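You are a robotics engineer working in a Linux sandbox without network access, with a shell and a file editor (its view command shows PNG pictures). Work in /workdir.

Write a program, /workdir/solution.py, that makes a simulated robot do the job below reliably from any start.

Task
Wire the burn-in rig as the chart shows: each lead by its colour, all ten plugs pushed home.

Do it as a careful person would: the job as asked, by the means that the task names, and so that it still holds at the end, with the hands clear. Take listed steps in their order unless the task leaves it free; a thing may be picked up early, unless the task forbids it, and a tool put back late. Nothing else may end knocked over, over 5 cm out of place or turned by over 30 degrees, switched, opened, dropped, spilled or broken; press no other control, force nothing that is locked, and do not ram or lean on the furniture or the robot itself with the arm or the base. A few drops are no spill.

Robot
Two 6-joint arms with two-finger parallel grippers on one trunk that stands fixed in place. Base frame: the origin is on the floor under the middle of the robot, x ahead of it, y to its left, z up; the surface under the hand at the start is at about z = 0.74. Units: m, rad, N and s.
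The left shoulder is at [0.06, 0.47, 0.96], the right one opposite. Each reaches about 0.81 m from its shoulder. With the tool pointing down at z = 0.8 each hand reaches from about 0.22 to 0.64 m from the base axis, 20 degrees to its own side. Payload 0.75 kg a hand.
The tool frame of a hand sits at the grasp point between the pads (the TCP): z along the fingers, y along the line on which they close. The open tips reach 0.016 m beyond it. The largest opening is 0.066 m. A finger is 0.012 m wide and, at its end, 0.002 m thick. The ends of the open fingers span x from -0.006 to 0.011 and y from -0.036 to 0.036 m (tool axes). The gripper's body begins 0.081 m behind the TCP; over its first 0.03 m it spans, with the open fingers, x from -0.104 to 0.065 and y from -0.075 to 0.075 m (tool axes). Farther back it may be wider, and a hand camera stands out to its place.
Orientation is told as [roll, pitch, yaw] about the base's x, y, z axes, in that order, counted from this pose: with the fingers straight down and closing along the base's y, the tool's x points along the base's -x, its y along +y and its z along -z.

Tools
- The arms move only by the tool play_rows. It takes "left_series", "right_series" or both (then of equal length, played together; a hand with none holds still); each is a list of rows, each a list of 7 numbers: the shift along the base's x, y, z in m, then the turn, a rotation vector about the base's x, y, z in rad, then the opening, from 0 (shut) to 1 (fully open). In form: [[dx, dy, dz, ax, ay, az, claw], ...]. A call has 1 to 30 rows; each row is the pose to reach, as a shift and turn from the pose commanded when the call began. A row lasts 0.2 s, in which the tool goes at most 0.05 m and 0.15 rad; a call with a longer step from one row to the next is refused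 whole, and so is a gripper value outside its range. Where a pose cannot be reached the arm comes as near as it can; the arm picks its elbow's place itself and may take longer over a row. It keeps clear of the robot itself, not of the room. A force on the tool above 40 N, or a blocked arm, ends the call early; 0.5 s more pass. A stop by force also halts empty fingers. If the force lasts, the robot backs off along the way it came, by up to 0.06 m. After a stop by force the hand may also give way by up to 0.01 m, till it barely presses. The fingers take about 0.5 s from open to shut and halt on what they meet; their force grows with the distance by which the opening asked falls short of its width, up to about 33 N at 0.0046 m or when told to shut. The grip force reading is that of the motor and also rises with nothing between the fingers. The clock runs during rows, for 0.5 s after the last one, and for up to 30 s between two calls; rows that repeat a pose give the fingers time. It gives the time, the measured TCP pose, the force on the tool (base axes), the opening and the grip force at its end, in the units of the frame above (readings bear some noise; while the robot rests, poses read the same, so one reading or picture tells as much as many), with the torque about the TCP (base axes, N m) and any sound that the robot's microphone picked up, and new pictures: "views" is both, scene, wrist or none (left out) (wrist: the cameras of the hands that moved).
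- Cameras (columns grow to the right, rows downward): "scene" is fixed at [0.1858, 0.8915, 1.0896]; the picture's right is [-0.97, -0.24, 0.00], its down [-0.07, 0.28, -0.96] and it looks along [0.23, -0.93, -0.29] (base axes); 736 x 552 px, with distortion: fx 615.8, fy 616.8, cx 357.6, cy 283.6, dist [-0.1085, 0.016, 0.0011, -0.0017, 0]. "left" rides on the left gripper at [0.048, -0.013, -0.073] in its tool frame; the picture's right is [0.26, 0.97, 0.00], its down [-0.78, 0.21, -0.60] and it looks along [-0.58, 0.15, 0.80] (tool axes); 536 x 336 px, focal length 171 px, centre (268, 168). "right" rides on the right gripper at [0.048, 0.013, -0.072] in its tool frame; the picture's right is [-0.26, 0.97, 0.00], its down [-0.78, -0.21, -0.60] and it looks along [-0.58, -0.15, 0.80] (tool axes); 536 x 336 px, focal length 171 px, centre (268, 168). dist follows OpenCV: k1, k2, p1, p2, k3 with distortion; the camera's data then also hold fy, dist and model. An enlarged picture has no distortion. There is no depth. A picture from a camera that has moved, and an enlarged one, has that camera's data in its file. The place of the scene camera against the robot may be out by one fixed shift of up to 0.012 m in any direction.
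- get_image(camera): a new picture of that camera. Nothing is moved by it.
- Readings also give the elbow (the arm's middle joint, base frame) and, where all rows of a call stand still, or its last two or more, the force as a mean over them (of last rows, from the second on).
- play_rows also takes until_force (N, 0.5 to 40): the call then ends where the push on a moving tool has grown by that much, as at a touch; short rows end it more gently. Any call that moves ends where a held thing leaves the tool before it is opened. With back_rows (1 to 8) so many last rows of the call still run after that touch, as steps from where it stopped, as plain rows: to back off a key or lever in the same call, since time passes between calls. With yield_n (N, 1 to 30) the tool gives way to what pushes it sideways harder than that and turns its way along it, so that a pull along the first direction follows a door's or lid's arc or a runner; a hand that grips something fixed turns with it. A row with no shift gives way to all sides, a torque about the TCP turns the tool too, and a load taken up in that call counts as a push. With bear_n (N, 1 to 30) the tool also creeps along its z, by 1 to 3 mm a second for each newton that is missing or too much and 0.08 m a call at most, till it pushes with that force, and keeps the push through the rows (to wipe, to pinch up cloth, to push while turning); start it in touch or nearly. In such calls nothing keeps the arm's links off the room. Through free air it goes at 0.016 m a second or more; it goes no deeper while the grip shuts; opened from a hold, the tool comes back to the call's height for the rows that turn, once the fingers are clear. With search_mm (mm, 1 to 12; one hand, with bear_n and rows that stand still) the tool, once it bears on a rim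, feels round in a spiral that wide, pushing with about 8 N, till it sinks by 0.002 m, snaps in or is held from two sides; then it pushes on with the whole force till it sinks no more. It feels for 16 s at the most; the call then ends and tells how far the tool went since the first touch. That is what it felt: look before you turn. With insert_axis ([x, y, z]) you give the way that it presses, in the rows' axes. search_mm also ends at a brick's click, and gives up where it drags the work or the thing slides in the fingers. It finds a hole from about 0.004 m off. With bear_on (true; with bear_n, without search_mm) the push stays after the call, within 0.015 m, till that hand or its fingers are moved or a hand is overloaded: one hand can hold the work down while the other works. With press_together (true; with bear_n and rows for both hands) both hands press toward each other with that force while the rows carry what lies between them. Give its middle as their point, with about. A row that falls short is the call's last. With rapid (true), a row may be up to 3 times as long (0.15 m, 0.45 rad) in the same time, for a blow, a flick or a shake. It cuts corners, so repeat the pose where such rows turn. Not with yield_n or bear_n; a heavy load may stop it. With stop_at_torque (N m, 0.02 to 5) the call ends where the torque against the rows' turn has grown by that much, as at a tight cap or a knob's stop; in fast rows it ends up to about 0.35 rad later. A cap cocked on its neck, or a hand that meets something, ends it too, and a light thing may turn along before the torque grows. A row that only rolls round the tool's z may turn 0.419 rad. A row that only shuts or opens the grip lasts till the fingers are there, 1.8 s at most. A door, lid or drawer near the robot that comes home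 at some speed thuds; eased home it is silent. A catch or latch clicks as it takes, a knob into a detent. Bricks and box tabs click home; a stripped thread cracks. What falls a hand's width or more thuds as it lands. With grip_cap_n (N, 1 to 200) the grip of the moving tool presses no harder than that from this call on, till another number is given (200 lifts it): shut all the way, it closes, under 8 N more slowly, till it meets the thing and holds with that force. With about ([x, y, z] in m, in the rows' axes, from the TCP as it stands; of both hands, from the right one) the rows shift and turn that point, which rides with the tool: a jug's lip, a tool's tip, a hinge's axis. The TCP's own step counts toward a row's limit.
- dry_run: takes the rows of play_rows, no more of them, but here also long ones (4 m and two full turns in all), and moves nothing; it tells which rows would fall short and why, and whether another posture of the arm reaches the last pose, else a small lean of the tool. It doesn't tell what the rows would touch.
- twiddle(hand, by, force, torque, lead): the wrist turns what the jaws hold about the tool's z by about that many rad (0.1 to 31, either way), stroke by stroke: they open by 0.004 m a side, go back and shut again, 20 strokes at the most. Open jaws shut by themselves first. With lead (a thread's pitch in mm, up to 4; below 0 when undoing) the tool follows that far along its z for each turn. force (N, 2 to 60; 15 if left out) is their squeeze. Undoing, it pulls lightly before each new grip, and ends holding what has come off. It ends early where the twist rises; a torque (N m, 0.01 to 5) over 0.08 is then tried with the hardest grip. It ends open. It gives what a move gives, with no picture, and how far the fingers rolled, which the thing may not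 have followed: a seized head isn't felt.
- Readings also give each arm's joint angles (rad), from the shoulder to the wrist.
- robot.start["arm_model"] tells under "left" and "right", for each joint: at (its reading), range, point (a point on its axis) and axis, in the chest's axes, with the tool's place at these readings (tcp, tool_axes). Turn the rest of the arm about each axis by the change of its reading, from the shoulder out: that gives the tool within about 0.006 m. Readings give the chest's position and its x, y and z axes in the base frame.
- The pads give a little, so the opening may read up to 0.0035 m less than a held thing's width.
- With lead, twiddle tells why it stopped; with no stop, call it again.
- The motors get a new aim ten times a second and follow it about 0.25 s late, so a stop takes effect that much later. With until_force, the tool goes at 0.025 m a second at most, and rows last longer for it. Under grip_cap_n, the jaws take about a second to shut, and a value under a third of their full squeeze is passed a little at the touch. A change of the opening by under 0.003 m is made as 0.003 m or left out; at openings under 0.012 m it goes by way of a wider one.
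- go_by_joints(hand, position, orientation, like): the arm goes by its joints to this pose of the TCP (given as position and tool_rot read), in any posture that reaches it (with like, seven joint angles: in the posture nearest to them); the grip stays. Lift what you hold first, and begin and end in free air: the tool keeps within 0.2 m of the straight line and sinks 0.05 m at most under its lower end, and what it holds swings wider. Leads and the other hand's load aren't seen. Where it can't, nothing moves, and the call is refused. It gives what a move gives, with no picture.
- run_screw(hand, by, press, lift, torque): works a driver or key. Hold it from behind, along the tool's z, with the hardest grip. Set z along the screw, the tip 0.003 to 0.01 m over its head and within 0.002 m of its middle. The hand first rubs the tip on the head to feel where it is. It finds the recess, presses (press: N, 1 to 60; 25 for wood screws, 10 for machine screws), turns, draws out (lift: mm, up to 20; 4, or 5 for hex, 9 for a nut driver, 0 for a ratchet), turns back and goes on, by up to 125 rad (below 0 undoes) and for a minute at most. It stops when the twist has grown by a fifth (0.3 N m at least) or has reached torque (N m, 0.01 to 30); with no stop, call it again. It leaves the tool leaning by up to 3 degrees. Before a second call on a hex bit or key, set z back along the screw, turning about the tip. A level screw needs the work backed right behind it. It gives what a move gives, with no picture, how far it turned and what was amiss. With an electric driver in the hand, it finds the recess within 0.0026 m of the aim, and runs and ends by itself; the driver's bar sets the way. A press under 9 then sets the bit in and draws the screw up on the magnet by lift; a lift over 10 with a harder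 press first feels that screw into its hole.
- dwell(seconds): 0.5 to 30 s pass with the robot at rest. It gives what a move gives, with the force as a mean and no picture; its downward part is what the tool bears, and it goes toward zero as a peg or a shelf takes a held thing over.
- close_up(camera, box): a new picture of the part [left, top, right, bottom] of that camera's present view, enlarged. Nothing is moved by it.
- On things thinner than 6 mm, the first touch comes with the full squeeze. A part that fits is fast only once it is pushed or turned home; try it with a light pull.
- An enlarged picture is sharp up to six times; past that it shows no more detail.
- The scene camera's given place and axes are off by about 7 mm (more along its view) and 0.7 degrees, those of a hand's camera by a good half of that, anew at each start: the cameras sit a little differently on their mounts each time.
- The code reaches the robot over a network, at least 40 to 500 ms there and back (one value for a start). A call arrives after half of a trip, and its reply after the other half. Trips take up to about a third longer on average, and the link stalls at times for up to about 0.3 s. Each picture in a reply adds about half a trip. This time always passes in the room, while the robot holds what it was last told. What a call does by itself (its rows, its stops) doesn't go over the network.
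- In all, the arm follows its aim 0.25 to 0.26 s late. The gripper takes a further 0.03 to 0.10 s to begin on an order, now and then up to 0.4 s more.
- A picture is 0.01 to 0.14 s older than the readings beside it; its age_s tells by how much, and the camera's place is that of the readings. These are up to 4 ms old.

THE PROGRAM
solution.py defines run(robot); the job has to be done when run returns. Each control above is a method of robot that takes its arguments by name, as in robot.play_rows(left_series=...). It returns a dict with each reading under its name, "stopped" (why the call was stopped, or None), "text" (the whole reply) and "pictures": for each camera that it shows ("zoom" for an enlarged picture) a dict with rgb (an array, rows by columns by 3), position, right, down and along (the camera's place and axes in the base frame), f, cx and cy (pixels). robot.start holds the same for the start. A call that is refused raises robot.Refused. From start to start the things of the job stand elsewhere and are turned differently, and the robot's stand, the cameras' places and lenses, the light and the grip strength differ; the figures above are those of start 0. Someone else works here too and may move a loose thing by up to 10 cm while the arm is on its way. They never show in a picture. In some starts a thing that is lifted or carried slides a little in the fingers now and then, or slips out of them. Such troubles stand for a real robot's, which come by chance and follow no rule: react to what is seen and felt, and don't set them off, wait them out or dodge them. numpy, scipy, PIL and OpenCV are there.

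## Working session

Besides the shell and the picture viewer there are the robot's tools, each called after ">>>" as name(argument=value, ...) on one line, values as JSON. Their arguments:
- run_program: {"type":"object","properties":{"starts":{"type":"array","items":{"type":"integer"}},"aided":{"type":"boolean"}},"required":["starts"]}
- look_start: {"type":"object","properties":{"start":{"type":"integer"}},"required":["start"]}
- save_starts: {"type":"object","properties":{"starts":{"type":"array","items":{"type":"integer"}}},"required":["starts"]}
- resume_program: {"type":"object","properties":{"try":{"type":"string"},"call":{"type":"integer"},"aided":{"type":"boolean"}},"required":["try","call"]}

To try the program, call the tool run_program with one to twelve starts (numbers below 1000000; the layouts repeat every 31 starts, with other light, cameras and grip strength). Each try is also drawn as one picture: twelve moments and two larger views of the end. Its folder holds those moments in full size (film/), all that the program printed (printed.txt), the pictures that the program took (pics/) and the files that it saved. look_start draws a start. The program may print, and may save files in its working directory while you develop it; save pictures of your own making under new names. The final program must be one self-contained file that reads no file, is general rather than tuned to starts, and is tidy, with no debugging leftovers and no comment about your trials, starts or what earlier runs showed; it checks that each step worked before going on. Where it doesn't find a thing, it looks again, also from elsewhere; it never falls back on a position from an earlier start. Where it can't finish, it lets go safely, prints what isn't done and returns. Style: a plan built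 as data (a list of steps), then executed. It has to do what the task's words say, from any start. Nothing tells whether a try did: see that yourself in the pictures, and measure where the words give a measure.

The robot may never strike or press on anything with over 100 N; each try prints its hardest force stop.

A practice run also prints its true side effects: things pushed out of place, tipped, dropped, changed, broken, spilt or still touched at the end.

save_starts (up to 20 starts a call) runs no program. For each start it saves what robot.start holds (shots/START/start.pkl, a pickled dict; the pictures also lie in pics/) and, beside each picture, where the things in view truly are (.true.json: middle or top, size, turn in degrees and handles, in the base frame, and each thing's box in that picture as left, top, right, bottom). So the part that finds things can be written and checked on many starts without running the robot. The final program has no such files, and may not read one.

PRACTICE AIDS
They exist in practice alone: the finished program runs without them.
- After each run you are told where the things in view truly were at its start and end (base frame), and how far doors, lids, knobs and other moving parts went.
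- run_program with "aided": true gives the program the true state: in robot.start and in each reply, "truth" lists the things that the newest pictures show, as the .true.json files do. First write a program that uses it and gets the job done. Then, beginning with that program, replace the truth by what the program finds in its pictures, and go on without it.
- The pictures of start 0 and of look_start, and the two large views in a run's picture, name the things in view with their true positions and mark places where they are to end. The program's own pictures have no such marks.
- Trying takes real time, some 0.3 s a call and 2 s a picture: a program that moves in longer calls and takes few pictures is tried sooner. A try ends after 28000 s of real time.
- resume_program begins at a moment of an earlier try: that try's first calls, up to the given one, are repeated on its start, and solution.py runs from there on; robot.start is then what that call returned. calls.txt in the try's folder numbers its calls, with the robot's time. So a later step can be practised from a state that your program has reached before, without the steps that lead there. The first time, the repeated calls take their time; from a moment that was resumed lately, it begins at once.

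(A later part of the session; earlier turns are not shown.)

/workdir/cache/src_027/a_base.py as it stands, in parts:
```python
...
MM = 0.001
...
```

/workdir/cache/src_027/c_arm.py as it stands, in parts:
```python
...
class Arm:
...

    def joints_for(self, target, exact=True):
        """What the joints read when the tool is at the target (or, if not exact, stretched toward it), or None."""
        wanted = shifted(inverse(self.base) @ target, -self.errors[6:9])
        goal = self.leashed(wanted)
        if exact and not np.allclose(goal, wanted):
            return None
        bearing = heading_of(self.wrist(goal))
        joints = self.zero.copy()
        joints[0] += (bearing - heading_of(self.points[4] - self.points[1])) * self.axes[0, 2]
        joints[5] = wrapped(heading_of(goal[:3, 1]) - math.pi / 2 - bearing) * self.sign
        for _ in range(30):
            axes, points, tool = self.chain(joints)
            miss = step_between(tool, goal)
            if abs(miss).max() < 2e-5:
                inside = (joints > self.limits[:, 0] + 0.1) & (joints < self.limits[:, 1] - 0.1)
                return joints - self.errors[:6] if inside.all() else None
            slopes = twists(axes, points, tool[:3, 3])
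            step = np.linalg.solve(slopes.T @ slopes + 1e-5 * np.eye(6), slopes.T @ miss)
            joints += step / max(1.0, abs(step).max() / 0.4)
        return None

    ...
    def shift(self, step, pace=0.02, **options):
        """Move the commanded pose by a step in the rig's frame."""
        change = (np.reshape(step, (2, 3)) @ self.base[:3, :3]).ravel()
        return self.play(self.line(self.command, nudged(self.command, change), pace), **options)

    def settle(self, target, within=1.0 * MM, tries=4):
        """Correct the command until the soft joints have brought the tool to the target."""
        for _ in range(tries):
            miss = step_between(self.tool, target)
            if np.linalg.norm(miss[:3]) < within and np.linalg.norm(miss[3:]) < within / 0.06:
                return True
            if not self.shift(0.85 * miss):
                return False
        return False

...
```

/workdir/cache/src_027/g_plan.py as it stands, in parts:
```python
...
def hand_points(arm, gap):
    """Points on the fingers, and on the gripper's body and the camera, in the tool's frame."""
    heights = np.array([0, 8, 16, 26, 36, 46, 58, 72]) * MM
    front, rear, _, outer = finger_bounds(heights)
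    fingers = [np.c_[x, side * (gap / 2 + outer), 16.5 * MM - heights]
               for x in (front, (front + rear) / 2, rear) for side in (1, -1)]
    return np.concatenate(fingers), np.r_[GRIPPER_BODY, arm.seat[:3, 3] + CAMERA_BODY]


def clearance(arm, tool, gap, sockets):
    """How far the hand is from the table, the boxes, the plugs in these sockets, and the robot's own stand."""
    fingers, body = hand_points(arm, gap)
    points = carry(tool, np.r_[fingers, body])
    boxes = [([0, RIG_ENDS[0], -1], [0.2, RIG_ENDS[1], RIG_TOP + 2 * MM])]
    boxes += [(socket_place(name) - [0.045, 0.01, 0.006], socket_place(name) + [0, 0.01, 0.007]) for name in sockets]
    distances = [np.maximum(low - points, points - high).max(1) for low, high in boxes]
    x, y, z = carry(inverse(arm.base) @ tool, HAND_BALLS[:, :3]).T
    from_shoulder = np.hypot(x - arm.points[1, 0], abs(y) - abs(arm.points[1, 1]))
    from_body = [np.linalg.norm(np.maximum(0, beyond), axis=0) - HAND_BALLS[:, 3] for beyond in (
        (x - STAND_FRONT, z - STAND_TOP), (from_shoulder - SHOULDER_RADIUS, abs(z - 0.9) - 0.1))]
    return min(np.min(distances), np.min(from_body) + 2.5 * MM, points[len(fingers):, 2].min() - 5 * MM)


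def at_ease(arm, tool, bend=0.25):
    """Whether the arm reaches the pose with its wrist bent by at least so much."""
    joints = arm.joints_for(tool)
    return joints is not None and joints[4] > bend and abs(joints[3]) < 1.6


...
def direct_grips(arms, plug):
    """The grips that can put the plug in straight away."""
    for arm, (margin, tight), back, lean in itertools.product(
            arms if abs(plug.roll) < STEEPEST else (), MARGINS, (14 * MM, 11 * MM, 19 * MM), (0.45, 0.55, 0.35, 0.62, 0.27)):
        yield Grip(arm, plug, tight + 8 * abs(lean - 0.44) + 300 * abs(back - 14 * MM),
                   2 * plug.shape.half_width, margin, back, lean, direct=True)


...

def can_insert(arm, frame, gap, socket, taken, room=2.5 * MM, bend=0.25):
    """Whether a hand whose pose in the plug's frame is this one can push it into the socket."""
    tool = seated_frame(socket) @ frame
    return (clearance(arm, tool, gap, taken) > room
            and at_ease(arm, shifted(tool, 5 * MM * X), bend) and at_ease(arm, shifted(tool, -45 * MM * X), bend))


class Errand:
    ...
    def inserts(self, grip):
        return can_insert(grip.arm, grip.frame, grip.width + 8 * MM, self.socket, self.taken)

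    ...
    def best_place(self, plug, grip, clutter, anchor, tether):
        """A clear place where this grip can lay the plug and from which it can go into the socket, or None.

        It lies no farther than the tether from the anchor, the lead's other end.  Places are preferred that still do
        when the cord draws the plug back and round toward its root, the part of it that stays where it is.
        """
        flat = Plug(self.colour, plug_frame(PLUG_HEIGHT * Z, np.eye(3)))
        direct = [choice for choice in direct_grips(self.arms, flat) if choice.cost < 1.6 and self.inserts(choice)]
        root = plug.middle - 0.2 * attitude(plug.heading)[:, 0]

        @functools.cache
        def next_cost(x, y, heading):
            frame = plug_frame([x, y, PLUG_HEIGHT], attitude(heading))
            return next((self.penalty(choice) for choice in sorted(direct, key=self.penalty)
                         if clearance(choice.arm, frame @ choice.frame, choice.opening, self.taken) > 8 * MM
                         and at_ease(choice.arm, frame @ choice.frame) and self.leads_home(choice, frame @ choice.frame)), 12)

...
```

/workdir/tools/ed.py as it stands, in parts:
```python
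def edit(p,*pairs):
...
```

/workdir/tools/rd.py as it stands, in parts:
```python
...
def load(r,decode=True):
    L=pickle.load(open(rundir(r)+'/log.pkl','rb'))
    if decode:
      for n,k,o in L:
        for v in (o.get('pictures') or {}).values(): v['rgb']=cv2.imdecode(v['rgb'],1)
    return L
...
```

```bash
cd /workdir; cat src/e_plug.py src/f_find.py
```

```text
from d_hand import *
# ---------------------------------------------------------------- plugs

# How much of each colour there is in a pixel, once the table has been made grey.
TINTS = {'red': (1, -1, 0), 'yellow': (0, 1, -1), 'green': (-1, 1, 0), 'blue': (-1, 0, 1), 'white': (-1, 0, 1)}
PLUG_HEIGHT = 6 * MM
MIDDLE = -14 * MM * X


def lathed(*rings):
    angles = np.linspace(0, 2 * math.pi, 16, endpoint=False)
    return np.concatenate([np.c_[np.full(16, x), r * np.cos(angles), r * np.sin(angles)] for x, r in rings]) * MM


def rounded(back, front, half_width, half_height, radius):
    ball = unit(np.mgrid[0:3, 0:3, 0:3].reshape(3, -1).T[1:].astype(float)) * radius
    corner = ball + np.array([(front - back) / 2, half_width, half_height]) - radius
    signs = np.mgrid[-1:2:2, -1:2:2, -1:2:2].reshape(3, -1).T
    return ((corner * signs[:, None]).reshape(-1, 3) + (front + back) / 2 * X) * MM


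class Shape:
    """A plug's convex parts.  Its frame lies where the nose leaves the body, with x along the nose."""

    def __init__(self, body, sleeve, nose):
        self.body, self.sleeve, self.nose = body, sleeve, nose
        self.half_width, self.half_height, self.nose_length = body[:, 1].max(), body[:, 2].max(), nose[:, 0].max()


FLAT = Shape(rounded(-27.6, 0, 9.8, 5.8, 1.9), lathed((-27.6, 4.3), (-38.5, 2.85)), rounded(-1, 8.5, 7, 2.25, 0.3))
ROUND = Shape(lathed((0, 5.9), (-27, 5.9)), lathed((-27, 5.0), (-38.5, 2.5)), lathed((-1, 2.5), (9, 2.5), (10, 1.0)))


def shape_of(colour):
    return ROUND if colour == 'white' else FLAT


def inside(polygon, pixels, margin):
    polygon = np.asarray(polygon, np.float32)
    return np.array([cv2.pointPolygonTest(polygon, (float(u), float(v)), True) > -margin for u, v in pixels], bool)


def plug_lines(picture, camera, shape):
    """Points on the outline of the plug's coloured parts, their pixels, and normals that point inward."""
    parts, hulls = [shape.body, shape.sleeve], []
    for part in parts:
        pixels = picture.pixels(carry(inverse(camera), part))
        order = cv2.convexHull(pixels.astype(np.float32), returnPoints=False).ravel()
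        hulls.append((part[order], pixels[order]))
    points, normals = [], []
    for (corners, pixels), (_, other) in zip(hulls, hulls[::-1]):
        sides, spans = np.roll(corners, -1, 0) - corners, np.roll(pixels, -1, 0) - pixels
        lengths = np.linalg.norm(sides, axis=1)
        ends = np.cumsum(lengths)
        marks = np.arange(0.5 * MM, ends[-1], 0.8 * MM)
        side = np.searchsorted(ends, marks)
        found = corners[side] + sides[side] * (1 - (ends[side] - marks) / lengths[side])[:, None]
        inward = unit(spans[side])[:, ::-1] * [-1, 1]
        cord = (found[:, 0] < shape.sleeve[:, 0].min() + 0.3 * MM)
        kept = ~cord & ~inside(other, picture.pixels(carry(inverse(camera), found)), 1.5)
        points.append(found[kept])
        normals.append(inward[kept])
    points = np.concatenate(points)
    return points, picture.pixels(carry(inverse(camera), points)), np.concatenate(normals)


def table_colour(picture, camera):
    """The bare table's colour in a picture, or None if it shows too little of it."""
    points = np.mgrid[-0.26:-0.01:40j, -0.6:0.7:200j, 0:1].reshape(3, -1).T
    local = carry(inverse(camera), points)
    pixels = picture.pixels(local[picture.shows(local)])
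    if len(pixels) < 20:
        return None
    colours = sample(picture.rgb, pixels[None])[0]
    red, green, blue = colours.T
    beige = colours[(red > 1.02 * blue) & (green > blue) & (red < 1.6 * blue) & (green > 50)]
    return np.median(beige, 0) if len(beige) >= 10 else None


def colour_maps(image):
    """For each lead's colour, how surely a pixel has it; the image is scaled so that the table reads 1."""
    red, green, blue = cv2.split(image / (image.sum(2, keepdims=True) + np.float32(0.25)))
    maps = {'red': (red - np.maximum(green, blue) - 0.06) / 0.1,
            'yellow': np.minimum(np.minimum(red, green) - blue - 0.06, 0.22 - red + green) / 0.1,
            'green': np.minimum((green - red - 0.06) / 0.08, (green - blue) / 0.04),
            'blue': (blue - np.maximum(red, green) - 0.09) / 0.08,
            'white': np.minimum((image[..., 2] - image[..., 0] - 0.04) / 0.12, (image[..., 0] - 0.6) / 0.25)}
    return {colour: np.clip(value, 0, 1) for colour, value in maps.items()}


class View:
    """A hand's picture, with where it was taken from and what the fingers and the leads cover in it."""

    def __init__(self, arm, picture):
        self.picture, self.camera, self.seat, self.gap = picture, arm.camera, arm.seat, arm.gap
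        table = table_colour(picture, self.camera)
        self.table = arm.table = arm.table if table is None else table
        self.maps = colour_maps(picture.rgb / self.table)

    def behind_fingers(self, local):
        """Which of the points, given in the camera's axes, the fingers hide."""
        picture, seat = self.picture, self.seat
        hidden, in_tool = np.zeros(len(local), bool), carry(seat, local)
        for side in (1, -1):
            outline = picture.pixels(carry(inverse(seat), (FINGER_OUTLINE * MM + self.gap / 2 * Y) * [1, side, 1]))
            beyond_pad = [side * p[..., 1] - self.gap / 2 - 0.106 * (16 * MM - p[..., 2]) for p in (in_tool, seat[:3, 3])]
            covered = inside(outline, picture.pixels(local), 0.004 * picture.focal)
            hidden |= covered & ((beyond_pad[0] > 0.3 * MM) | (beyond_pad[1] > 0))
        return hidden

    def fit_plug(self, colour, guess, doubt, least=75):
        """The plug's frame near the guessed one, and the share of its visible outline that agrees.

        The doubt is taken in the plug's axes, about the middle of its body.  The outline counts as so many points
        at the least.
        """
        picture, shape, camera = self.picture, shape_of(colour), inverse(guess) @ self.camera
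        image = cv2.GaussianBlur(picture.rgb @ np.float32(np.array(TINTS[colour]) * 150 / self.table), (0, 0), 0.8)
        others = np.max([strength for other, strength in self.maps.items() if other != colour], 0) - self.maps[colour]
        scale, full = picture.focal / np.linalg.norm(camera[:3, 3] - MIDDLE), max(12.0, 0.4 * np.percentile(image, 99.7))

        def outline(camera):
            points, pixels, normals = plug_lines(picture, camera, shape)
            local = carry(inverse(camera), points)
            kept = picture.shows(local, 3) & ~self.behind_fingers(local)
            return points[kept], pixels[kept], normals[kept]

        def agreement(pixels, blur):
            smooth = cv2.GaussianBlur(image, (0, 0), blur)
            rise = sample(smooth, pixels + 2 * blur * inward) - sample(smooth, pixels - 2 * blur * inward)
            return np.clip(rise / full, -1, 1).mean(1)

        def measure(camera, reach):
            points, pixels, normals = outline(camera)
            if len(points):
                offsets, found = nearest_edges(image, pixels, normals, max(1.5, reach * scale), 0.12 * full)
                yield picture, points[found], normals[found], offsets[found], np.full(found.sum(), 0.5)

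        points, _, inward = outline(camera)
        if len(points) < 25:
            return guess, 0.0
        likely = likely_poses(picture, camera, MIDDLE, doubt, points, max(0.8, 0.8 * MM * scale), agreement, 1)[0]
        camera, _, agreeing = fit_camera(camera, MIDDLE, np.linalg.inv(doubt), measure,
                                         np.array([3, 2, 1.3, 0.8, 0.5, 0.4]) * MM, likely)
        _, pixels, normals = outline(camera)
        crossed = (sample(others, [pixels + MM * scale * normals]) > 0.5).sum() if len(pixels) else 0
        return self.camera @ inverse(camera), min(1.0, agreeing / max(least, 0.7 * len(pixels), len(pixels) - crossed))
from e_plug import *
# ---------------------------------------------------------------- finding plugs and cords

# The part of the table that is searched, in the rig's frame: x and y of its far left corner, rows and columns.
MAP_CORNER, MAP_SIZE = np.array([0.16, 0.72, 0]), (560, 1360)


def cells(points):
    """Columns and rows of the table's map, which has one cell to the millimetre."""
    return (MAP_CORNER - np.asarray(points))[..., [1, 0]] / MM


def stencil(shape):
    """Points, in mm from the body's middle, where a plug has its colour (body, cord) and where it has not."""
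    half = shape.half_width / MM

    def grid(xs, ys):
        return np.array([(x, y) for x in xs for y in ys], float)

    along = np.linspace(-11, 11, 6)
    return (grid(along, np.linspace(2.5 - half, half - 2.5, 4)), grid(np.linspace(-17, -29, 5), [0]),
            np.r_[grid(along, [-half - 4, half + 4]), grid([-24, -28], [-7, 7])],
            grid([19, 21], [-5, 0, 5]) if shape is FLAT else np.r_[grid([19, 22], [-5.5, 5.5]), grid([28, 31], [0])])


def plug_spots(strength, seen, shapes):
    """Where a colour's map looks like one of the shapes from above: score, column and row of the body, and heading."""
    headings = np.radians(np.arange(0, 360, 6))
    ahead = -np.c_[np.sin(headings), np.cos(headings)]
    axes = np.stack([ahead, ahead[:, ::-1] * [1, -1]], 1)
    shifts = np.mgrid[-10:11:2, -2:3:2].reshape(2, -1).T
    spots = []
    for shape in shapes:
        smooth = cv2.GaussianBlur(strength, (0, 0), 0.6 * shape.half_width / MM)
        peaks = np.argwhere((smooth > 0.55) & (smooth >= cv2.dilate(smooth, np.ones((9, 9)))))[:, ::-1]
        for peak in peaks[np.argsort(-smooth[peaks[:, 1], peaks[:, 0]])][:40]:
            middles = peak + shifts @ axes
            body, cord, flanks, front = (
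                sample(strength, (middles[:, :, None] + (points @ axes)[:, None]).reshape(-1, len(points), 2)).mean(1)
                for points in stencil(shape))
            score = 0.5 * body + 0.2 * cord + 0.3 * np.minimum(body, cord) - 0.8 * flanks - 0.4 * front
            best = np.argmax(score)
            middle, way = middles.reshape(-1, 2)[best], best // len(shifts)
            if score[best] > 0.55 and sample(np.uint8(seen), [middle + np.outer([-30, 30], ahead[way])]).all():
                spots.append((score[best], middle, headings[way]))
    kept = []
    for spot in sorted(spots, key=lambda spot: -spot[0]):
        if all(np.linalg.norm(spot[1] - other[1]) > 20 for other in kept):
            kept.append(spot)
    return kept[:4]


def over_rig(points, margin=0.0):
    return (points[..., 0] > -margin) & (abs(points[..., 1] - np.mean(RIG_ENDS)) < np.ptp(RIG_ENDS) / 2 + margin)


def map_points(height):
    rows, columns = np.indices(MAP_SIZE, np.float32) * np.float32(MM)
    return np.stack([MAP_CORNER[0] - rows, MAP_CORNER[1] - columns, np.full(MAP_SIZE, height)], -1)


UNDER_RIG = over_rig(map_points(0), -1 * MM)
ON_COLOUR_BAR = (abs(map_points(0) - [0.058, 0, 0]) < [0.014, 0.1, 1]).all(2)
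DOCK_TOPS = UNDER_RIG & (abs(abs(map_points(0)[..., 1]) - 0.23) < 0.11)


def attitude(heading, pitch=0.0, roll=0.0):
    """A plug's axes; with a pitch above 0 its nose is down."""
    return turn(heading * Z) @ turn(pitch * Y) @ turn(roll * X)


def plug_frame(middle, axes):
    return pose(middle - axes @ MIDDLE, axes)


class Plug:
    """A plug as seen from the eye, above the floor that it lies on.  Slight tilts are taken for none."""

    def __init__(self, colour, frame, share=1.0, floor=0.0, eye=None):
        self.colour, self.shape, self.share = colour, shape_of(colour), share
        self.floor, self.eye, self.middle = floor, eye, carry(frame, MIDDLE)
        self.heading, pitch, roll = Rotation.from_matrix(frame[:3, :3]).as_euler('ZYX')
        roll = wrapped(2 * roll) / 2 if self.shape is FLAT else 0.0
        self.pitch, self.roll = (angle if abs(angle) > 0.1 else 0.0 for angle in (pitch, roll))
        self.frame = plug_frame(self.middle, attitude(self.heading, self.pitch, self.roll))


def fit_lying_plug(view, rough, slack):
    """The plug near a rough one: lying flat if that suits the picture, else tilted by its cord or on its side.

    The slack, in mm, is how far off its place and its height may be.
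    """
    shape, fits = rough.shape, []
    rolls = (0.0, 0.55, -0.55, math.pi / 2) if shape is FLAT else (0.0,)
    for index, (pitch, roll) in enumerate([(0.0, 0.0), *itertools.product((0.1, 0.42, 0.75), rolls)]):
        axes, ray = attitude(rough.heading, pitch, roll), rough.middle - rough.eye
        height = rough.floor - ((np.r_[shape.body, shape.nose] - MIDDLE) @ axes[2]).min()
        guess = plug_frame(rough.middle + ray * (height - rough.middle[2]) / ray[2], axes)
        tilt = 0.15 if index else 0.025 * slack[1]
        doubt = np.diag(np.square([0, 0, 0, tilt if shape is FLAT else 0.001, tilt, 0.12]))
        doubt[:3, :3] = axes.T @ np.diag(np.square(np.array(slack)[[0, 0, 1]] * MM)) @ axes
        frame, share = view.fit_plug(rough.colour, guess, doubt)
        fits.append(Plug(rough.colour, frame, share - 0.05 * (index > 0), rough.floor, view.camera[:3, 3]))
        if fits[-1].share > 0.88:
            break
    return max(fits, key=lambda plug: plug.share)


def cord_stretches(colour, strength):
    """Straight stretches of cord in a colour's map, as stand-ins for plugs whose middles they are."""
    rows, columns = np.nonzero(strength)
    points = MAP_CORNER + np.c_[-rows, -columns, np.full(len(rows), 2)] * MM
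    stretches = []
    for point in points[::15]:
        near = points[np.linalg.norm(points - point, axis=1) < 12 * MM]
        if len(near) > 40 and all(np.linalg.norm(point - other.middle) > 0.02 for other in stretches):
            spreads, ways = np.linalg.eigh(np.cov(near[:, :2].T))
            if spreads[1] > 10 * spreads[0]:
                stretches.append(Plug(colour, plug_frame(near.mean(0), attitude(heading_of(ways[:, 1])))))
    return stretches


def table_maps(view, floor=0.0):
    """Each colour's map of the table, or of the boxes' tops if that is the floor, and which cells the view covers."""
    image, seen = flattened(view.picture, view.camera, MAP_CORNER + (floor + PLUG_HEIGHT) * Z, -MM * Y, -MM * X,
                            MAP_SIZE[::-1])
    maps = colour_maps(image / view.table)
    for colour, strength in maps.items():
        strength *= ~UNDER_RIG if not floor else DOCK_TOPS if colour == 'white' else UNDER_RIG & ~ON_COLOUR_BAR
    return maps, seen


def find_plugs(view, colours, floor=0.0, slack=(3, 0.5)):
    """The plugs of these colours that lie on the table, or on the boxes if their tops are the floor."""
    maps, seen = table_maps(view, floor)
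    plugs = []
    for colour in colours:
        for score, (column, row), heading in plug_spots(maps[colour], seen, {shape_of(colour), ROUND}):
            middle = MAP_CORNER + [-row * MM, -column * MM, floor + PLUG_HEIGHT]
            rough = Plug(colour, plug_frame(middle, attitude(heading)), score, floor, view.camera[:3, 3])
            plug = fit_lying_plug(view, rough, slack)
            trace('spot', colour, score, plug.share, plug.frame[:3, 3] / MM, math.degrees(heading), plug.pitch, plug.roll)  # DEV
            if plug.share + score > (1.56 if colour == 'white' else 1.4):
                plugs.append(plug)
    return plugs
```

```bash
cd /workdir; cat src/b_rig.py src/fb_chart.py; cat tools/rec.py tools/wrap.py tools/build.py tools/ed.py tools/stat.py
```

```text
from a_base import *
# ---------------------------------------------------------------- the rig and its print

# Outlines of the printed type, 100 units high; a second loop is a hole.
TYPE = {
    '1': '-8,50 -32,34 -32,18 -9,32 -9,-35 -33,-35 -33,-50 33,-50 33,-35 11,-35 11,50',
    '2': '20,45 10,49 -5,50 -19,46 -29,35 -33,22 -15,21 -9,33 2,35 11,31 14,21 11,13 5,6 -17,-13 -28,-26 -34,-37 '
         '-34,-50 34,-50 34,-34 -11,-34 -4,-23 23,0 31,13 33,25 29,38',
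    '3': '-12,49 -26,40 -33,24 -15,23 -10,32 0,35 10,32 14,23 12,14 5,9 -9,8 -9,-6 5,-7 13,-12 16,-21 11,-32 0,-35 '
         '-11,-32 -17,-21 -35,-22 -29,-37 -18,-47 0,-50 14,-48 26,-42 34,-30 35,-19 31,-8 23,-2 13,1 27,9 32,21 '
         '30,35 24,43 14,48 2,50',
    '4': '4,50 -38,-14 -38,-29 7,-29 7,-50 26,-50 26,-29 38,-29 38,-15 26,-15 26,50 | 7,31 7,-15 -22,-15',
    'A': '-12,50 -48,-50 -28,-50 -19,-25 19,-25 28,-50 48,-50 12,50 | 0,33 14,-9 -14,-9',
    'B': '-44,50 -44,-50 8,-50 26,-46 38,-38 44,-24 41,-10 34,-3 21,2 33,9 38,22 35,36 25,46 5,50 | '
         '-23,-7 8,-7 18,-10 23,-21 19,-30 7,-34 -23,-34 | -23,34 3,34 14,31 18,21 14,12 5,9 -23,9',
    'C': '20,47 1,50 -19,46 -34,35 -42,21 -45,1 -42,-21 -33,-37 -17,-47 1,-50 20,-47 35,-39 46,-23 29,-17 20,-29 '
         '2,-34 -12,-30 -21,-20 -25,0 -22,18 -13,30 1,34 18,30 27,19 45,24 35,40',
    'D': '-44,50 -44,-50 0,-50 16,-46 28,-39 38,-27 43,-10 43,12 39,25 32,36 20,44 8,48 -6,50 | '
         '-24,34 -6,34 9,30 18,22 23,9 23,-8 19,-19 12,-28 -2,-34 -24,-34',
    'E': '-40,50 -40,-50 40,-50 40,-34 -20,-34 -20,-7 32,-7 32,9 -20,9 -20,34 37,34 37,50',
    'K': '-45,50 -45,-50 -24,-50 -24,-13 -13,-5 22,-50 46,-50 1,8 42,50 19,50 -24,5 -24,50',
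    'O': '-18,47 -34,38 -44,24 -48,1 -44,-22 -35,-37 -20,-47 0,-50 18,-47 33,-39 43,-25 48,-1 45,20 36,36 21,46 '
         '0,50 | 0,34 14,30 23,21 28,1 24,-19 15,-30 0,-34 -15,-30 -24,-19 -28,0 -24,20 -15,30',
    'P': '-41,50 -41,-50 -21,-50 -21,-15 8,-15 24,-11 35,-2 41,17 37,33 27,45 6,50 | '
         '-21,34 4,34 16,30 20,18 16,5 4,1 -21,1',
    'R': '-43,50 -43,-50 -23,-50 -23,-11 0,-11 23,-50 45,-50 19,-8 34,1 42,19 38,35 27,46 7,50 | '
         '-23,34 5,34 17,30 21,20 17,9 6,5 -23,5',
    'S': '-16,48 -29,42 -37,26 -35,12 -26,2 -10,-4 12,-10 20,-17 19,-28 11,-33 -2,-34 -14,-30 -21,-20 -40,-24 '
         '-32,-41 -18,-48 0,-50 18,-48 32,-40 40,-24 37,-9 26,2 -11,13 -17,22 -12,32 0,35 12,32 19,24 37,27 '
         '30,41 17,48 0,50',
    'U': '-42,50 -42,-14 -37,-33 -24,-45 -1,-50 23,-45 37,-33 42,-14 42,50 22,50 22,-12 16,-28 0,-34 -16,-28 '
         '-22,-12 -22,50',
    'W': '-66,50 -43,-50 -18,-50 0,27 18,-50 43,-50 66,50 47,50 30,-30 11,50 -11,50 -30,-30 -47,50',
}

# The rig's frame lies on the table under socket 3: x into the boxes, y along them to the left, z up.
SOCKETS = {'POWER DC': 385, 'DOCK A': 285, 'DOCK B': 175, 'SOURCE 1': 84, 'SOURCE 2': 42, 'SOURCE 3': 0,
           'SOURCE 4': -42, 'SOURCE DC': -84, 'DOCK C': -175, 'DOCK D': -285}
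SOCKET_HEIGHT = 28 * MM
RIG_TOP = 58.3 * MM
RIG_ENDS = (-330 * MM, 420 * MM)
COLOUR_BAR = ((220, 210, 40), (50, 200, 210), (50, 190, 60), (210, 60, 200), (220, 60, 55), (60, 70, 215))


def socket_place(name):
    return np.array([0, SOCKETS[name] * MM, SOCKET_HEIGHT])


def glyph(letter, right, up, height):
    return [np.array([point.split(',') for point in loop.split()], float) * height / 100 + [right, up]
            for loop in TYPE[letter].split('|')]


def oblong(right, up, width, height):
    return np.array([[-1, -1], [1, -1], [1, 1], [-1, 1]]) * [width / 2, height / 2] + [right, up]


def disc(right, up, diameter):
    angles = np.linspace(0, 2 * math.pi, 24, endpoint=False)
    return np.c_[np.cos(angles), np.sin(angles)] * diameter / 2 + [right, up]


def rig_marks():
    """All print as (face, loops, light on dark?, stroke width), in mm to the right and up as it is read."""
    marks = []

    def write(face, letters, light):
        for letter, right, up, height in letters:
            height *= {'C': 1.03, 'O': 1.03, '3': 1.005, 'D': 0.985, 'K': 1.025}.get(letter, 1)
            marks.append((face, glyph(letter, right, up, height), light, 0.18 * height))

    for name, place in SOCKETS.items():
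        box, label = name.split()
        at, light = -place, box != 'POWER'
        if label == 'DC':
            write('front', [('D', at - 6.75, 46, 13.65), ('C', at + 6.95, 46, 13.65)], light)
            marks.append(('rim', [disc(at, 28, 8.1), disc(at, 28, 6.3)], True, 0.9) if light else
                         ('rim', [disc(at, 28, 6.8)], False, 3.0))
        else:
            nudge = {'1': 0.15, '2': -0.3, '3': -0.3, 'A': -0.2, 'C': -0.1}.get(label, 0)
            write('front', [(label, at + nudge, 46.05, 13.85)], light)
            marks.append(('rim', [oblong(at, 28, 16.9, 7.3), oblong(at, 28, 15.0, 5.3)], True, 0.9))
        if box == 'DOCK':
            first = -28.7 if label in 'ABC' else -28.8
            offsets = (0, 13.2, 26.75, 40.1, {'A': 57.1, 'B': 57.6, 'C': 57.45, 'D': 57.65}[label])
            write('top', [(c, at + first + o, 16.1, 12.65) for c, o in zip('DOCK' + label, offsets)], True)
        elif box == 'POWER':
            write('top', [(c, at + o, 19.4, 9.0) for c, o in zip('POWER', (-20.1, -10.9, 0.15, 10.85, 19.9))], False)
            marks += [('top', [oblong(at, 58.35 + 7.7 * i, 42.1, 3.2)], False, 3.2) for i in range(7)]
        elif label == 'DC':
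            write('top', [('D', at - 8.7, 22.6, 16.95), ('C', at + 8.55, 22.6, 16.95)], False)
        else:
            nudge = {'1': 0.45, '2': -0.4, '3': -0.5}.get(label, 0)
            write('top', [(label, at + nudge, 22.65, 24.5)], False)
    marks.append(('top', [oblong(0, 54.7, 210.2, 99.3)], True, 4.0))
    return marks


def on_face(face, flat):
    flat = np.asarray(flat, float) * MM
    right, up = flat[..., 0], flat[..., 1]
    if face == 'top':
        return np.stack([up, -right, np.full_like(up, RIG_TOP)], -1)
    return np.stack([np.full_like(up, -0.45 * MM if face == 'rim' else 0), -right, up], -1)


def rig_edges():
    """Points on the print's edges, their directions (the light side to the left) and stroke widths."""
    points, tangents, strokes = [], [], []
    for face, loops, light, stroke in rig_marks():
        for index, loop in enumerate(loops):
            if (cv2.contourArea(loop.astype(np.float32), True) > 0) != ((index == 0) == light):
                loop = loop[::-1]
            for start, end in zip(loop, np.roll(loop, -1, 0)):
                count = max(1, round(np.linalg.norm(end - start) / max(1.2, stroke * 0.7)))
                points.append(on_face(face, start + (end - start) * ((np.arange(count) + 0.5) / count)[:, None]))
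                tangents += [unit(on_face(face, end) - on_face(face, start))] * count
                strokes += [stroke * MM] * count
    return np.concatenate(points), np.array(tangents), np.array(strokes)


RIG_EDGES = rig_edges()


def rig_lines(picture, camera, free):
    """The print's edge points that a picture shows: their numbers, pixels, normals and stroke widths in pixels."""
    points, tangents, strokes = RIG_EDGES
    outward = np.where(points[:, 2:] < RIG_TOP - MM, -X, Z)
    local = carry(inverse(camera), points)
    chosen = np.flatnonzero(free & ((unit(camera[:3, 3] - points) * outward).sum(1) > 0.12) & picture.shows(local, 4))
    local, tangents = local[chosen], tangents[chosen]
    pixels = picture.pixels(local)
    normals = unit(picture.pixels(local + 0.1 * MM * tangents @ camera[:3, :3]) - pixels)[:, ::-1] * [1, -1]
    inward = np.cross(outward[chosen], tangents) * strokes[chosen, None]
    return chosen, pixels, normals, ((picture.pixels(local + inward @ camera[:3, :3]) - pixels) * normals).sum(1)


def measure_rig(pictures, camera, reach, unhidden):
    points, free = RIG_EDGES[0], unhidden.copy()
    for picture in sorted(pictures, key=lambda p: -p.focal):
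        chosen, pixels, normals, widths = rig_lines(picture, camera, free)
        if not len(chosen):
            continue
        free[chosen] = False
        span = max(1.5, reach * picture.focal / np.median(carry(inverse(camera), points[chosen])[:, 2]))
        offsets, found = nearest_edges(picture.grey, pixels, normals, span, 14)
        found &= widths > 1.0
        weights = np.clip(widths[found] / 3, 0, 1) ** 2 * 0.3
        yield picture, points[chosen[found]], normals[found], offsets[found], weights


def sight_rig(pictures, camera, pivot, doubt, unhidden):
    """The camera's pose from the rig's print, the information in it, and the share of the print that agrees."""
    spread, picture = np.linalg.inv(doubt), pictures[-1]
    chosen, _, normals, widths = rig_lines(picture, camera, unhidden)
    kept = np.flatnonzero(widths > 1.3)
    if len(kept) < 40:
        return camera, np.zeros((6, 6)), 0.0
    kept = kept[::1 + len(kept) // 250]
    points, normals, widths = RIG_EDGES[0][chosen[kept]], normals[kept], widths[kept]

    def agreement(pixels, blur):
        smooth = cv2.GaussianBlur(picture.grey, (0, 0), blur)
        across = normals * np.minimum(widths / 2, 2 * blur)[:, None]
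        return np.clip(sample(smooth, pixels + across) - sample(smooth, pixels - across), -40, 40).mean(1) / 40

    blur = max(0.7, np.median(widths) / 3)
    guesses = likely_poses(picture, camera, pivot, doubt, points, blur, agreement)
    fits = [fit_camera(camera, pivot, spread, lambda c, reach: measure_rig(pictures, c, reach, unhidden),
                       np.array([3, 2, 1.3, 0.8, 0.5]) * MM, guess) for guess in guesses]
    camera, information, _ = max(fits, key=lambda fit: fit[2])
    share = agreement(picture.pixels(carry(inverse(camera), points))[None], 0.7)[0]
    return camera, information, share


def source_label(scale):
    """The source's top as it looks from above, with x up and y to the left."""
    image = np.full((int(120 * scale * 4), int(230 * scale * 4), 3), 60, np.uint8)

    def paint(loops, colour):
        cv2.fillPoly(image, [np.int32((loop * [1, -1] + [115, 115]) * scale * 4) for loop in loops], colour)

    paint([oblong(0, 55, 210, 100)], (220, 220, 220))
    for index, colour in enumerate(COLOUR_BAR):
        paint([oblong(-55 + 27.5 * index, 57.7, 27.5, 18)], colour)
    for face, loops, light, _ in rig_marks():
        if face == 'top' and not light and abs(loops[0][:, 0]).max() < 105:
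            paint(loops, (60, 60, 60))
    return cv2.resize(image, None, fx=0.25, fy=0.25, interpolation=cv2.INTER_AREA).astype(np.float32)


def search_rig(picture, camera):
    """The rig's rough pose in the base frame from the label on the source, and how well it matches."""
    cell, best = 2 * MM, (-1.0, None)
    label = source_label(MM / cell)
    for heading in np.radians(np.arange(-24, 25, 2.0)):
        axes = turn(heading * Z)
        corner = np.array([0.5, 0, TABLE + RIG_TOP]) + axes @ [0.3, 0.42, 0]
        image, _ = flattened(picture, camera, corner, -cell * axes[:, 1], -cell * axes[:, 0], (420, 260))
        score = cv2.matchTemplate(image, label, cv2.TM_CCOEFF_NORMED)
        row, column = np.unravel_index(np.argmax(np.nan_to_num(score)), score.shape)
        if score[row, column] > best[0]:
            place = corner - axes @ [(row - 0.5) * cell + 115 * MM, (column - 0.5) * cell + 115 * MM, RIG_TOP]
            best = float(score[row, column]), pose(place, axes)
    return best[1], best[0]
from f_find import *
# ---------------------------------------------------------------- the chart

# Where the labels' print lies: across in lengths of a line from its left end, and down in rows from the line.
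LABEL_MIDDLES = (-0.36, 1.365)
LABEL_FACE = np.stack(np.meshgrid(np.linspace(-0.34, 0.34, 230), np.linspace(-0.44, 0.12, 52)), -1)
CHART_OUTLINE = np.array([(across, down) for across in (-0.85, 1.85) for down in (-0.9, 4.6)])


def word_pattern(ink):
    """The inked part of an image at a standard size, scaled so that patterns can be compared by their product."""
    left, top, width, height = cv2.boundingRect(np.uint8(ink > 0.5))
    pattern = cv2.GaussianBlur(cv2.resize(ink[top:top + height, left:left + width], (64, 24)), (0, 0), 1.2)
    return unit((pattern - pattern.mean(1, keepdims=True)).ravel())


def printed(word):
    ink, right = np.zeros((110, 110 * len(word) + 60), np.float32), 5
    for letter in word:
        loops = glyph(letter, 0, 0, 100)
        cv2.fillPoly(ink, [np.int32(loop * [1, -1] + [right - loops[0][:, 0].min(), 55]) for loop in loops], 1)
        right += np.ptp(loops[0][:, 0]) + 13
    return word_pattern(ink)


def read_label(face):
    """The socket that a label names, or None."""
    low, high = np.percentile(face, [25, 97])
    ink = np.clip((face - low) / max(high - low, 20), 0, 1)
    columns = np.flatnonzero((ink > 0.5).sum(0) > 2)
    if len(columns) < 60:
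        return None
    space = np.argmax(np.diff(columns))
    words = [word_pattern(ink[:, first:last + 1]) for first, last in (columns[[0, space]], columns[[space + 1, -1]])]
    likeness = {name: np.array([printed(word) @ seen for word, seen in zip(name.split(), words)]) for name in SOCKETS}
    second, best = sorted(likeness, key=lambda name: likeness[name].sum())[-2:]
    trace('label', best, tuple(likeness[best]), second, tuple(likeness[second]))  # DEV
    return best if likeness[best].min() > 0.6 and (likeness[best] - likeness[second]).sum() > 0.08 else None


def drawn_lines(strength):
    """The left and right ends of the largest long patches in a colour's map."""
    _, marks, stats, _ = cv2.connectedComponentsWithStats(np.uint8(strength > 0.5))
    areas = stats[1:, cv2.CC_STAT_AREA]
    for mark in [index + 1 for index in np.argsort(-areas)[:4] if areas[index] > 100]:
        pixels = np.argwhere(marks == mark)[:, ::-1].astype(float)
        middle = pixels.mean(0)
        normal, way = np.linalg.eigh(np.cov(pixels.T))[1].T
        way = way * np.sign(way[0])
        along, across = (pixels - middle) @ way, (pixels - middle) @ normal
        core = along[abs(across) < 1.5]
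        if len(core) and 5 * np.ptp(across) < np.ptp(core) < 12 * np.ptp(across):
            yield middle + np.outer([core.min() - 0.5, core.max() + 0.5], way)


def chart_layouts(picture):
    """The ways that the chart may lie in a hand's picture: the colours of its rows, and a map from it to pixels.

    The chart is found by its coloured lines.  The white one, which is hard to see, takes the row that they leave.
    """
    image = np.ascontiguousarray(picture.rgb[::-1, ::-1])
    palest = image.min(2)
    maps = colour_maps(image / np.median(image[palest >= np.percentile(palest, 90)], 0))
    choices = [[(colour, ends) for ends in drawn_lines(maps[colour])] for colour in TINTS if colour != 'white']
    for lines, gap in itertools.product(itertools.product(*choices), range(len(TINTS))):
        colours, ends = zip(*sorted(lines, key=lambda line: line[1][:, 1].sum()))
        grid = np.array([(end, row) for row in range(len(TINTS)) if row != gap for end in (0, 1)], float)
        pixels = picture.size - 1 - np.concatenate(ends)
        warp = cv2.findHomography(grid, pixels)[0]
        if warp is not None and abs(cv2.perspectiveTransform(grid[None], warp) - pixels).max() < 2:
            yield colours[:gap] + ('white',) + colours[gap:], warp


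def chart_labels(picture, colours, warp):
    """The sockets that the chart names, as {(colour, end of its line): socket}."""
    labels, brightness = {}, picture.rgb.max(2)
    for (row, colour), end in itertools.product(enumerate(colours), (0, 1)):
        pixels = cv2.perspectiveTransform(LABEL_FACE + [LABEL_MIDDLES[end], row], warp)
        if ((pixels > 0) & (pixels < picture.size)).all():
            labels[colour, end] = read_label(sample(brightness, pixels))
    return {place: socket for place, socket in labels.items() if socket}
import pickle
np.set_printoptions(precision=1, suppress=True, linewidth=250)
CAP = 1500
class Cap(Exception): pass
class Recorder:
    def __init__(s, robot):
        global trace
        Recorder.last = s
        s.robot, s.log, s.Refused, s.lines, s.job, s.time, s.pics = robot, [], robot.Refused, [], None, 0, 0
        s.start = robot.start; s.keep('start', {}, robot.start); trace = s.note
    def keep(s, name, kw, o):
        o = dict(o); s.time = o.get('time', s.time)
        if o.get('pictures'):
            o['pictures'] = {k: dict(v, rgb=cv2.imencode('.png', np.asarray(v['rgb']), [cv2.IMWRITE_PNG_COMPRESSION, 1])[1]) for k, v in o['pictures'].items()}
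            if s.job and 'camera' in kw and kw['camera'] != 'scene':
                a = s.job.arms[kw['camera'] == 'right']; o['state'] = dict(camera=a.camera, seat=a.seat, tool=a.tool, gap=a.gap, table=a.table, base=a.base)
        s.log.append((name, kw, o))
        if o.get('pictures'): s.pics = len(s.log) - 1
        if o.get('stopped') and 'search_mm' not in kw and not ('until_force' in kw and 'as was asked;' in o['stopped']): s.note('STOP', o['stopped'])
        if o.get('heard') and 'search_mm' not in kw: s.note('HEARD', o['heard'])
        if 'out of reach' in o.get('text', ''): s.note('REACH', [l for l in o['text'].split('\n') if 'out of reach' in l])
    def note(s, *a):
        def f(v):
            if isinstance(v, (float, np.floating)): return '%.2f' % v
            if isinstance(v, (tuple, list)): return '(' + ' '.join(map(f, v)) + ')'
            return ' '.join(str(v).split())
        s.lines.append('%4.0f #%d ' % (s.time, s.pics) + ' '.join(map(f, a)))
    def __getattr__(s, name):
        def call(**kw):
            if s.time > CAP: raise Cap()
            o = getattr(s.robot, name)(**kw); s.keep(name, kw, o); return o
        return call
    def save(s):
        pickle.dump(s.log, open('log.pkl', 'wb')); open('trace.txt', 'w').write('\n'.join(s.lines) + '\n')
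_run = run
def run(robot):
    try: _run(robot)
    except Cap: print('CAP', len(Recorder.last.job.seated))
    finally: Recorder.last.save()
import sys,re,glob
# usage: build.py out file...
out=sys.argv[1]; parts=[]
for f in sys.argv[2:]:
    t=open(f).read(); t=re.sub(r'^from [a-z]{1,2}_\w+ import \*\n','',t,flags=re.M); parts.append(t.strip('\n'))
open(out,'w').write('\n\n\n'.join(parts)+'\n')
def edit(p,*pairs):
    p='/workdir/src/'+p; t=open(p).read()
    for a,b in pairs:
        if isinstance(a,tuple):
            i=t.index(a[0]); j=t.index(a[1],i) if a[1] else len(t); t=t[:i]+b+t[j:]
        else:
            assert t.count(a)==1,(a,t.count(a)); t=t.replace(a,b)
    open(p,'w').write(t)
import sys,glob,re,collections
for d in sorted(glob.glob('/workdir/runs/%03d_*'%int(sys.argv[1])),key=lambda d:int(d.split('start')[1])):
    try: T=open(d+'/trace.txt').read().split('\n')
    except: continue
    out=[]
    for l in T:
        w=l.split()[2:]
        if not w: continue
        s=' '.join(w)
        if w[0]=='TRY':
            tag=w[1][0]+'>'+w[2][0]+w[3]
            if tag!=(last if out else None): out.append(' '+tag+':'); last=tag
        elif w[0]=='GRIP': out.append('r' if 'relay' in s else 'd')
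        elif w[0]=='lowered' and float(s.split('[')[1].split()[2])>8: out.append('^')
        elif w[0]=='gripped': g=float(w[1]); out.append('' if 18.5<g<19.4 or 10<g<11 else '(%.1f)'%g)
        elif s.startswith('NOT PICKED'): out.append('x' if 'True' in s else '?')
        elif s.startswith('NO GRIP'): out.append('' if out[-1]=='?' else 'G')
        elif s.startswith('no snap'): out.append('n')
        elif w[0]=='STOP': out.append('B' if 'blocked' in s else 'F' if 'force' in s else 'S')
        elif s.startswith('INSERT FAILED'): out.append('!')
        elif w[0]=='SEATED': out.append('+')
        elif w[0]=='HEARD' and w[1]!='snap': out.append('<'+w[1]+'>')
        elif w[0]=='TUG': out.append('T')
        elif w[0]=='cannot': out.append('c')
        elif w[0]=='FAILED': out.append('[F]')
    print(d.split('start')[1],T[-2].split()[0]+'s',''.join(out))
```

```bash
cd /workdir; cat tools/tplan.py tools/rd.py tools/tins.py; python tools/stat.py 27
```

```text
from rd import *
from h_job import *
import g_plan,time
g_plan.trace=print
L=load('22:17',False); A=arms_at(L,400)
st=[o['state'] for n,k,o in L if 'state' in o][-1]
for txt in sys.argv[1:]:
    x,y,h,p,r=map(float,txt.split(',')); plug=Plug('green',plug_frame(np.array([x,y,5+8*abs(p)+6*abs(r)])*MM,attitude(np.radians(h),p,r)))
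    e=Errand(A,'green','DOCK C',{}); t=time.time(); z=np.zeros(MAP_SIZE,np.float32)
    g=e.best_grip([*direct_grips(A,plug),*moving_grips(A,plug)],z); print(txt,time.time()-t)
    if g and not g.direct: e.best_place(plug,g,z,plug.middle,0.3); print(time.time()-t)
import sys,pickle,glob,os; sys.path[:0]=['/workdir/src','/workdir/tools']
import cv2,numpy as np
from mont import mont
np.set_printoptions(precision=2, suppress=True, linewidth=200)
def rundir(r): return r if os.path.isdir(str(r)) else ("/workdir/runs/%03d_start%s"%(int(r.split(":")[0]),r.split(":")[1]) if ":" in str(r) else glob.glob(f"/workdir/runs/{int(r):03d}_*")[0])
def load(r,decode=True):
    L=pickle.load(open(rundir(r)+'/log.pkl','rb'))
    if decode:
      for n,k,o in L:
        for v in (o.get('pictures') or {}).values(): v['rgb']=cv2.imdecode(v['rgb'],1)
    return L
class Fake:
    def __init__(s,start): s.start=start
def bgr(p,scale=1):
    im=np.clip(p.rgb[...,::-1],0,255).astype(np.uint8).copy()
    return im if scale==1 else cv2.resize(im,None,fx=scale,fy=scale,interpolation=cv2.INTER_CUBIC)
def dots(im,px,col=(0,0,255),scale=1,r=0):
    for u in np.asarray(px).reshape(-1,2):
        if np.abs(u).max()<5000: cv2.circle(im,tuple(int(v) for v in (u+.5)*scale),r,col,-1)
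    return im
def up(im): return cv2.rotate(im,cv2.ROTATE_180)
def shots(L,Arm,Picture):
    """stations: dict(tag, side, reply, pics)"""
    out=[];tag=None;last=L[0][2]
    for n,k,o in L[1:]:
        if n=='note': tag=k; continue
        if 'left_position' in o: last=o
        for c,v in (o.get('pictures') or {}).items():
            if c=='scene': continue
            side=k.get('camera',c)
            if out and out[-1]['side']==side and out[-1]['mv'] is mv: out[-1]['pics'].append(Picture(v))
            else: out.append(dict(tag=tag,side=side,reply=last,pics=[Picture(v)],mv=mv))
        if n not in('get_image','close_up'): mv=o
    return out
def arms_at(L,i):
    from c_arm import Arm
    st=dict(L[0][2]); st['pictures']={k:dict(v,rgb=cv2.imdecode(v['rgb'],1) if v['rgb'].ndim<3 else v['rgb']) for k,v in st['pictures'].items()}
    A=[Arm(Fake(st),s) for s in ('left','right')]
    for n,k,o in L[:i+1]:
        if 'state' in o:
            for a in A: a.base=o['state']['base']
    return A
from rd import *
from h_job import *
L=load('27:9',False); A=arms_at(L,400)
for rig in ([0.459,0.05],[0.459,0],[0.459,-0.1],[0.509,0.05],[0.509,-0.05]):
  for a in A: a.base=inverse(pose([*rig,TABLE]))
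  for s in ('POWER DC','DOCK A','SOURCE 2','SOURCE DC','DOCK D'):
    col='white' if 'DC' in s else 'red'; flat=Plug(col,plug_frame(PLUG_HEIGHT*Z,np.eye(3))); a=A[int(rig[1]+SOCKETS[s]*MM<0)]; out=[]
    for back,lean in ((14,0.15),(14,0.27),(19,0.2),(19,.27),(14,0.35),(14,0.45),(14,0.55)):
        g=Grip(a,flat,0,2*flat.shape.half_width,12*MM,back*MM,lean); t=seated_frame(s)@g.frame
        J=[a.joints_for(shifted(t,d*X)) for d in (0.005,-0.045)]
        out.append('%5.1f %s'%(clearance(a,t,g.width+8*MM,[k for k in SOCKETS if k!=s])/MM,'/'.join('%.2f'%j[4] if j is not None else 'None' for j in J)))
    print(rig,s.ljust(9),' | '.join(out))
print(A[0].limits.T)
0 1137s  y>DB:r(5.5)d+ b>S2:d+ y>S1:rxrxrxGT(0.0)rxrxr(0.0)xGT(2.3)d+ w>PDC:d+ b>DD:d+ w>SDC:d+ r>S3:rd+ r>DA:d+ g>S4:d+ g>DC:d+
1 1351s  y>S1:r(2.9)d+ w>PDC:r(5.0)d+ y>DB:rFrxr(5.7)xr(0.8)xGT(1.5)d+ b>S2:d+ b>DD:d+ g>DC:d+ w>SDC:d+ r>DA:d+ r>S3:r(19.5)d+ g>S4:r(5.0)r(5.9)d+
2 1005s  b>S2:r(6.2)d+ b>DD:d+ y>S1:rd+ y>DB:d+ w>SDC:d+ r>DA:d+ r>S3:d+ g>DC:d+ g>S4:rd+ w>PDC:rd+
4 1037s  y>S1:r(6.2)d+ w>SDC:d+ b>DD:d+ b>S2:d+ y>DB:d+ r>DA:d+ r>S3:d+ g>S4:rrd+ g>DC:d+ w>PDC:r(1.8)dnc!d+
7 1097s  w>SDC:d+ b>DD:rd+ y>DB:r(19.6)d+ y>S1:rrd+ g>DC:d+ b>S2:d+ w>PDC:d+ r>S3:d+ r>DA:d+ g>S4:r(19.4)dB+
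8 1116s  y>S1:r(6.2)d+ y>DB:r(2.1)d+ w>PDC:d+ b>S2:d+ w>SDC:d+ b>DD:r(6.2)d+ g>S4:r(5.2)dc!d+ r>S3:r(19.8)d+ r>DA:r(6.2)d+ g>DC:r(5.7)d+
9 1498s  y>DB:r(6.0)d+ b>S2:r(5.7)d+ y>S1:r(5.5)d+ r>S3:d+ w>SDC:d+ b>DD:d+ r>DA:d+ w>PDC:rrrrrrrrrrrr[F] g>S4:r(20.0)Sr(5.7)d+ g>DC:r(19.8)d+[F]
11 978s  y>DB:r(5.9)d+ w>SDC:d+ b>DD:d+ b>S2:rd+ y>S1:r(1.8)d+ r>DA:d+ r>S3:rd+ w>PDC:d+ g>DC:d+ g>S4:d+
14 1220s  y>DB:r(5.9)d+ b>S2:rd+ y>S1:rd+ b>DD:d+ w>SDC:d+ w>PDC:d+ r>S3:r(21.3)r(5.9)d+ g>DC:d+ g>S4:r(5.3)d+ r>DA:d+
15 1284s  b>S2:r(5.5)r(19.5)d+ y>DB:d+ y>S1:rd+ w>SDC:rd+ b>DD:d+ w>PDC:d+ r>DA:d+ r>S3:d+ g>DC:rd+ g>S4:r(20.2)d+
16 1056s  b>S2:r(2.8)d+ y>DB:r(2.4)d+ y>S1:d+ b>DD:d+ w>SDC:d+ w>PDC:d+ r>DA:d+ r>S3:r(5.5)d+ g>DC:r(6.3)d+ g>S4:rxr(2.5)r(5.7)d+
17 932s  y>S1:r(3.1)d+ w>SDC:d+ b>S2:r(5.4)d+ b>DD:d+ y>DB:d+ w>PDC:d+ r>DA:r(5.8)d+ r>S3:d+ g>DC:r(5.8)d+ g>S4:r(5.1)d+
```

```bash
cd /workdir; grep -h " held " runs/027_*/trace.txt | awk '{print $4}' | sort -n | awk '{a[NR]=$1} END{for(i=1;i<=20;i++) printf "%s ", a[int(NR*i/20)]; print NR}'; for s in 0 1 2 4 7 8 9 11 14 15 16 17; do awk -v s=$s '/TRY/{c=$4} / held /{if(c=="white") printf "%s ", $4} END{print " <-" s}' runs/027_start$s/trace.txt; done
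```

```text
0.81 0.86 0.88 0.91 0.93 0.94 0.95 0.95 0.96 0.97 0.97 0.98 0.98 0.99 0.99 0.99 0.99 0.99 1.00 1.00 244
0.86 0.85 0.86 0.82  <-0
0.92 0.95 0.81 0.86  <-1
0.90 0.87 0.90 0.90  <-2
0.88 0.88 0.80 0.79 0.77 0.83 0.80 0.80  <-4
0.82 0.89 0.87 0.86  <-7
0.79 0.81 0.91 0.91  <-8
0.72 0.71  <-9
0.94 0.81 0.87 0.92  <-11
0.91 0.90 0.88 0.89  <-14
0.94 0.94 0.90 0.85  <-15
0.84 0.87 0.94 0.91  <-16
0.88 0.87 0.84 0.87  <-17
```

```bash
cd /workdir/tools; cat > /tmp/e1.py <<'EOF'
from ed import edit
edit('c_arm.py',
 ("def joints_for(self, target, exact=True):\n", "def joints_for(self, target, exact=True, slack=0.04):\n"),
 ("inside = (joints > self.limits[:, 0] + 0.1) & (joints < self.limits[:, 1] - 0.1)",
  "inside = (joints > self.limits[:, 0] + slack) & (joints < self.limits[:, 1] - slack)"),
 ('''        """Correct the command until the soft joints have brought the tool to the target."""
        for _ in range(tries):''','''        """Correct the command until the soft joints have brought the tool to the target, unless it meets something."""
        force = self.force
        for _ in range(tries):'''),
 ("            if not self.shift(0.85 * miss):\n", "            if not self.shift(0.85 * miss) or np.linalg.norm(self.force - force) > 16:\n"),
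)
edit('g_plan.py',
 ('''               for x in (front, (front + rear) / 2, rear) for side in (1, -1)]
    return np.concatenate(fingers), ''','''               for x in (front, (front + rear) / 2, rear) for side in (1, 0, -1)]
    return np.concatenate(fingers), '''),
 ("points[len(fingers):, 2].min() - 5 * MM)", "10 * (points[len(fingers):, 2].min() - 6 * MM))"),
 ('''def at_ease(arm, tool, bend=0.25):
    """Whether the arm reaches the pose with its wrist bent by at least so much."""
    joints = arm.joints_for(tool)''','''def at_ease(arm, tool, bend=0.22):
    """Whether the arm reaches the pose with its wrist bent by at least so much, and with room in its other joints."""
    joints = arm.joints_for(tool, slack=bend / 2)'''),
 ("(0.45, 0.55, 0.35, 0.62, 0.27)):", "(0.45, 0.55, 0.35, 0.62, 0.27, 0.2)):"),
 ("room=2.5 * MM, bend=0.25):", "room=2.5 * MM, bend=0.22):"),
 ("        direct = [choice for choice in direct_grips(self.arms, flat) if choice.cost < 1.6 and self.inserts(choice)]\n",
  "        direct = [choice for choice in direct_grips(self.arms, flat) if self.inserts(choice)]\n"
  "        direct = [choice for choice in direct if choice.cost < min(other.cost for other in direct) + 1.5]\n"),
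)
EOF
python /tmp/e1.py; cd ..; python - <<'EOF'
import sys; sys.path[:0]=['tools']
from rd import *
# force changes between consecutive plain small moves (settle-like)
import collections
d=[]
for s in (0,2,4,7,8,11):
    L=load('27:%d'%s,False); last={}
    for n,k,o in L[1:]:
        if n!='play_rows': continue
        side='left' if 'left_series' in k else 'right'
        f=np.array(o.get(side+'_mean force',o[side+'_wrist_force']))
        rows=k[side+'_series']
        if len(rows)<=3 and 'until_force' not in k and side in last: d.append((np.linalg.norm(f-last[side]),np.linalg.norm(f)))
        last[side]=f
d=np.array(d); print(len(d),np.percentile(d,[50,90,97,99,100],axis=0).T)
EOF
```

```text
1544 [[ 1.94  6.75 12.06 14.66 21.89]
 [ 4.83  9.17 11.4  14.   17.56]]Traceback (most recent call last):
  File "/tmp/e1.py", line 1, in <module>
    from ed import edit
ModuleNotFoundError: No module named 'ed'
```

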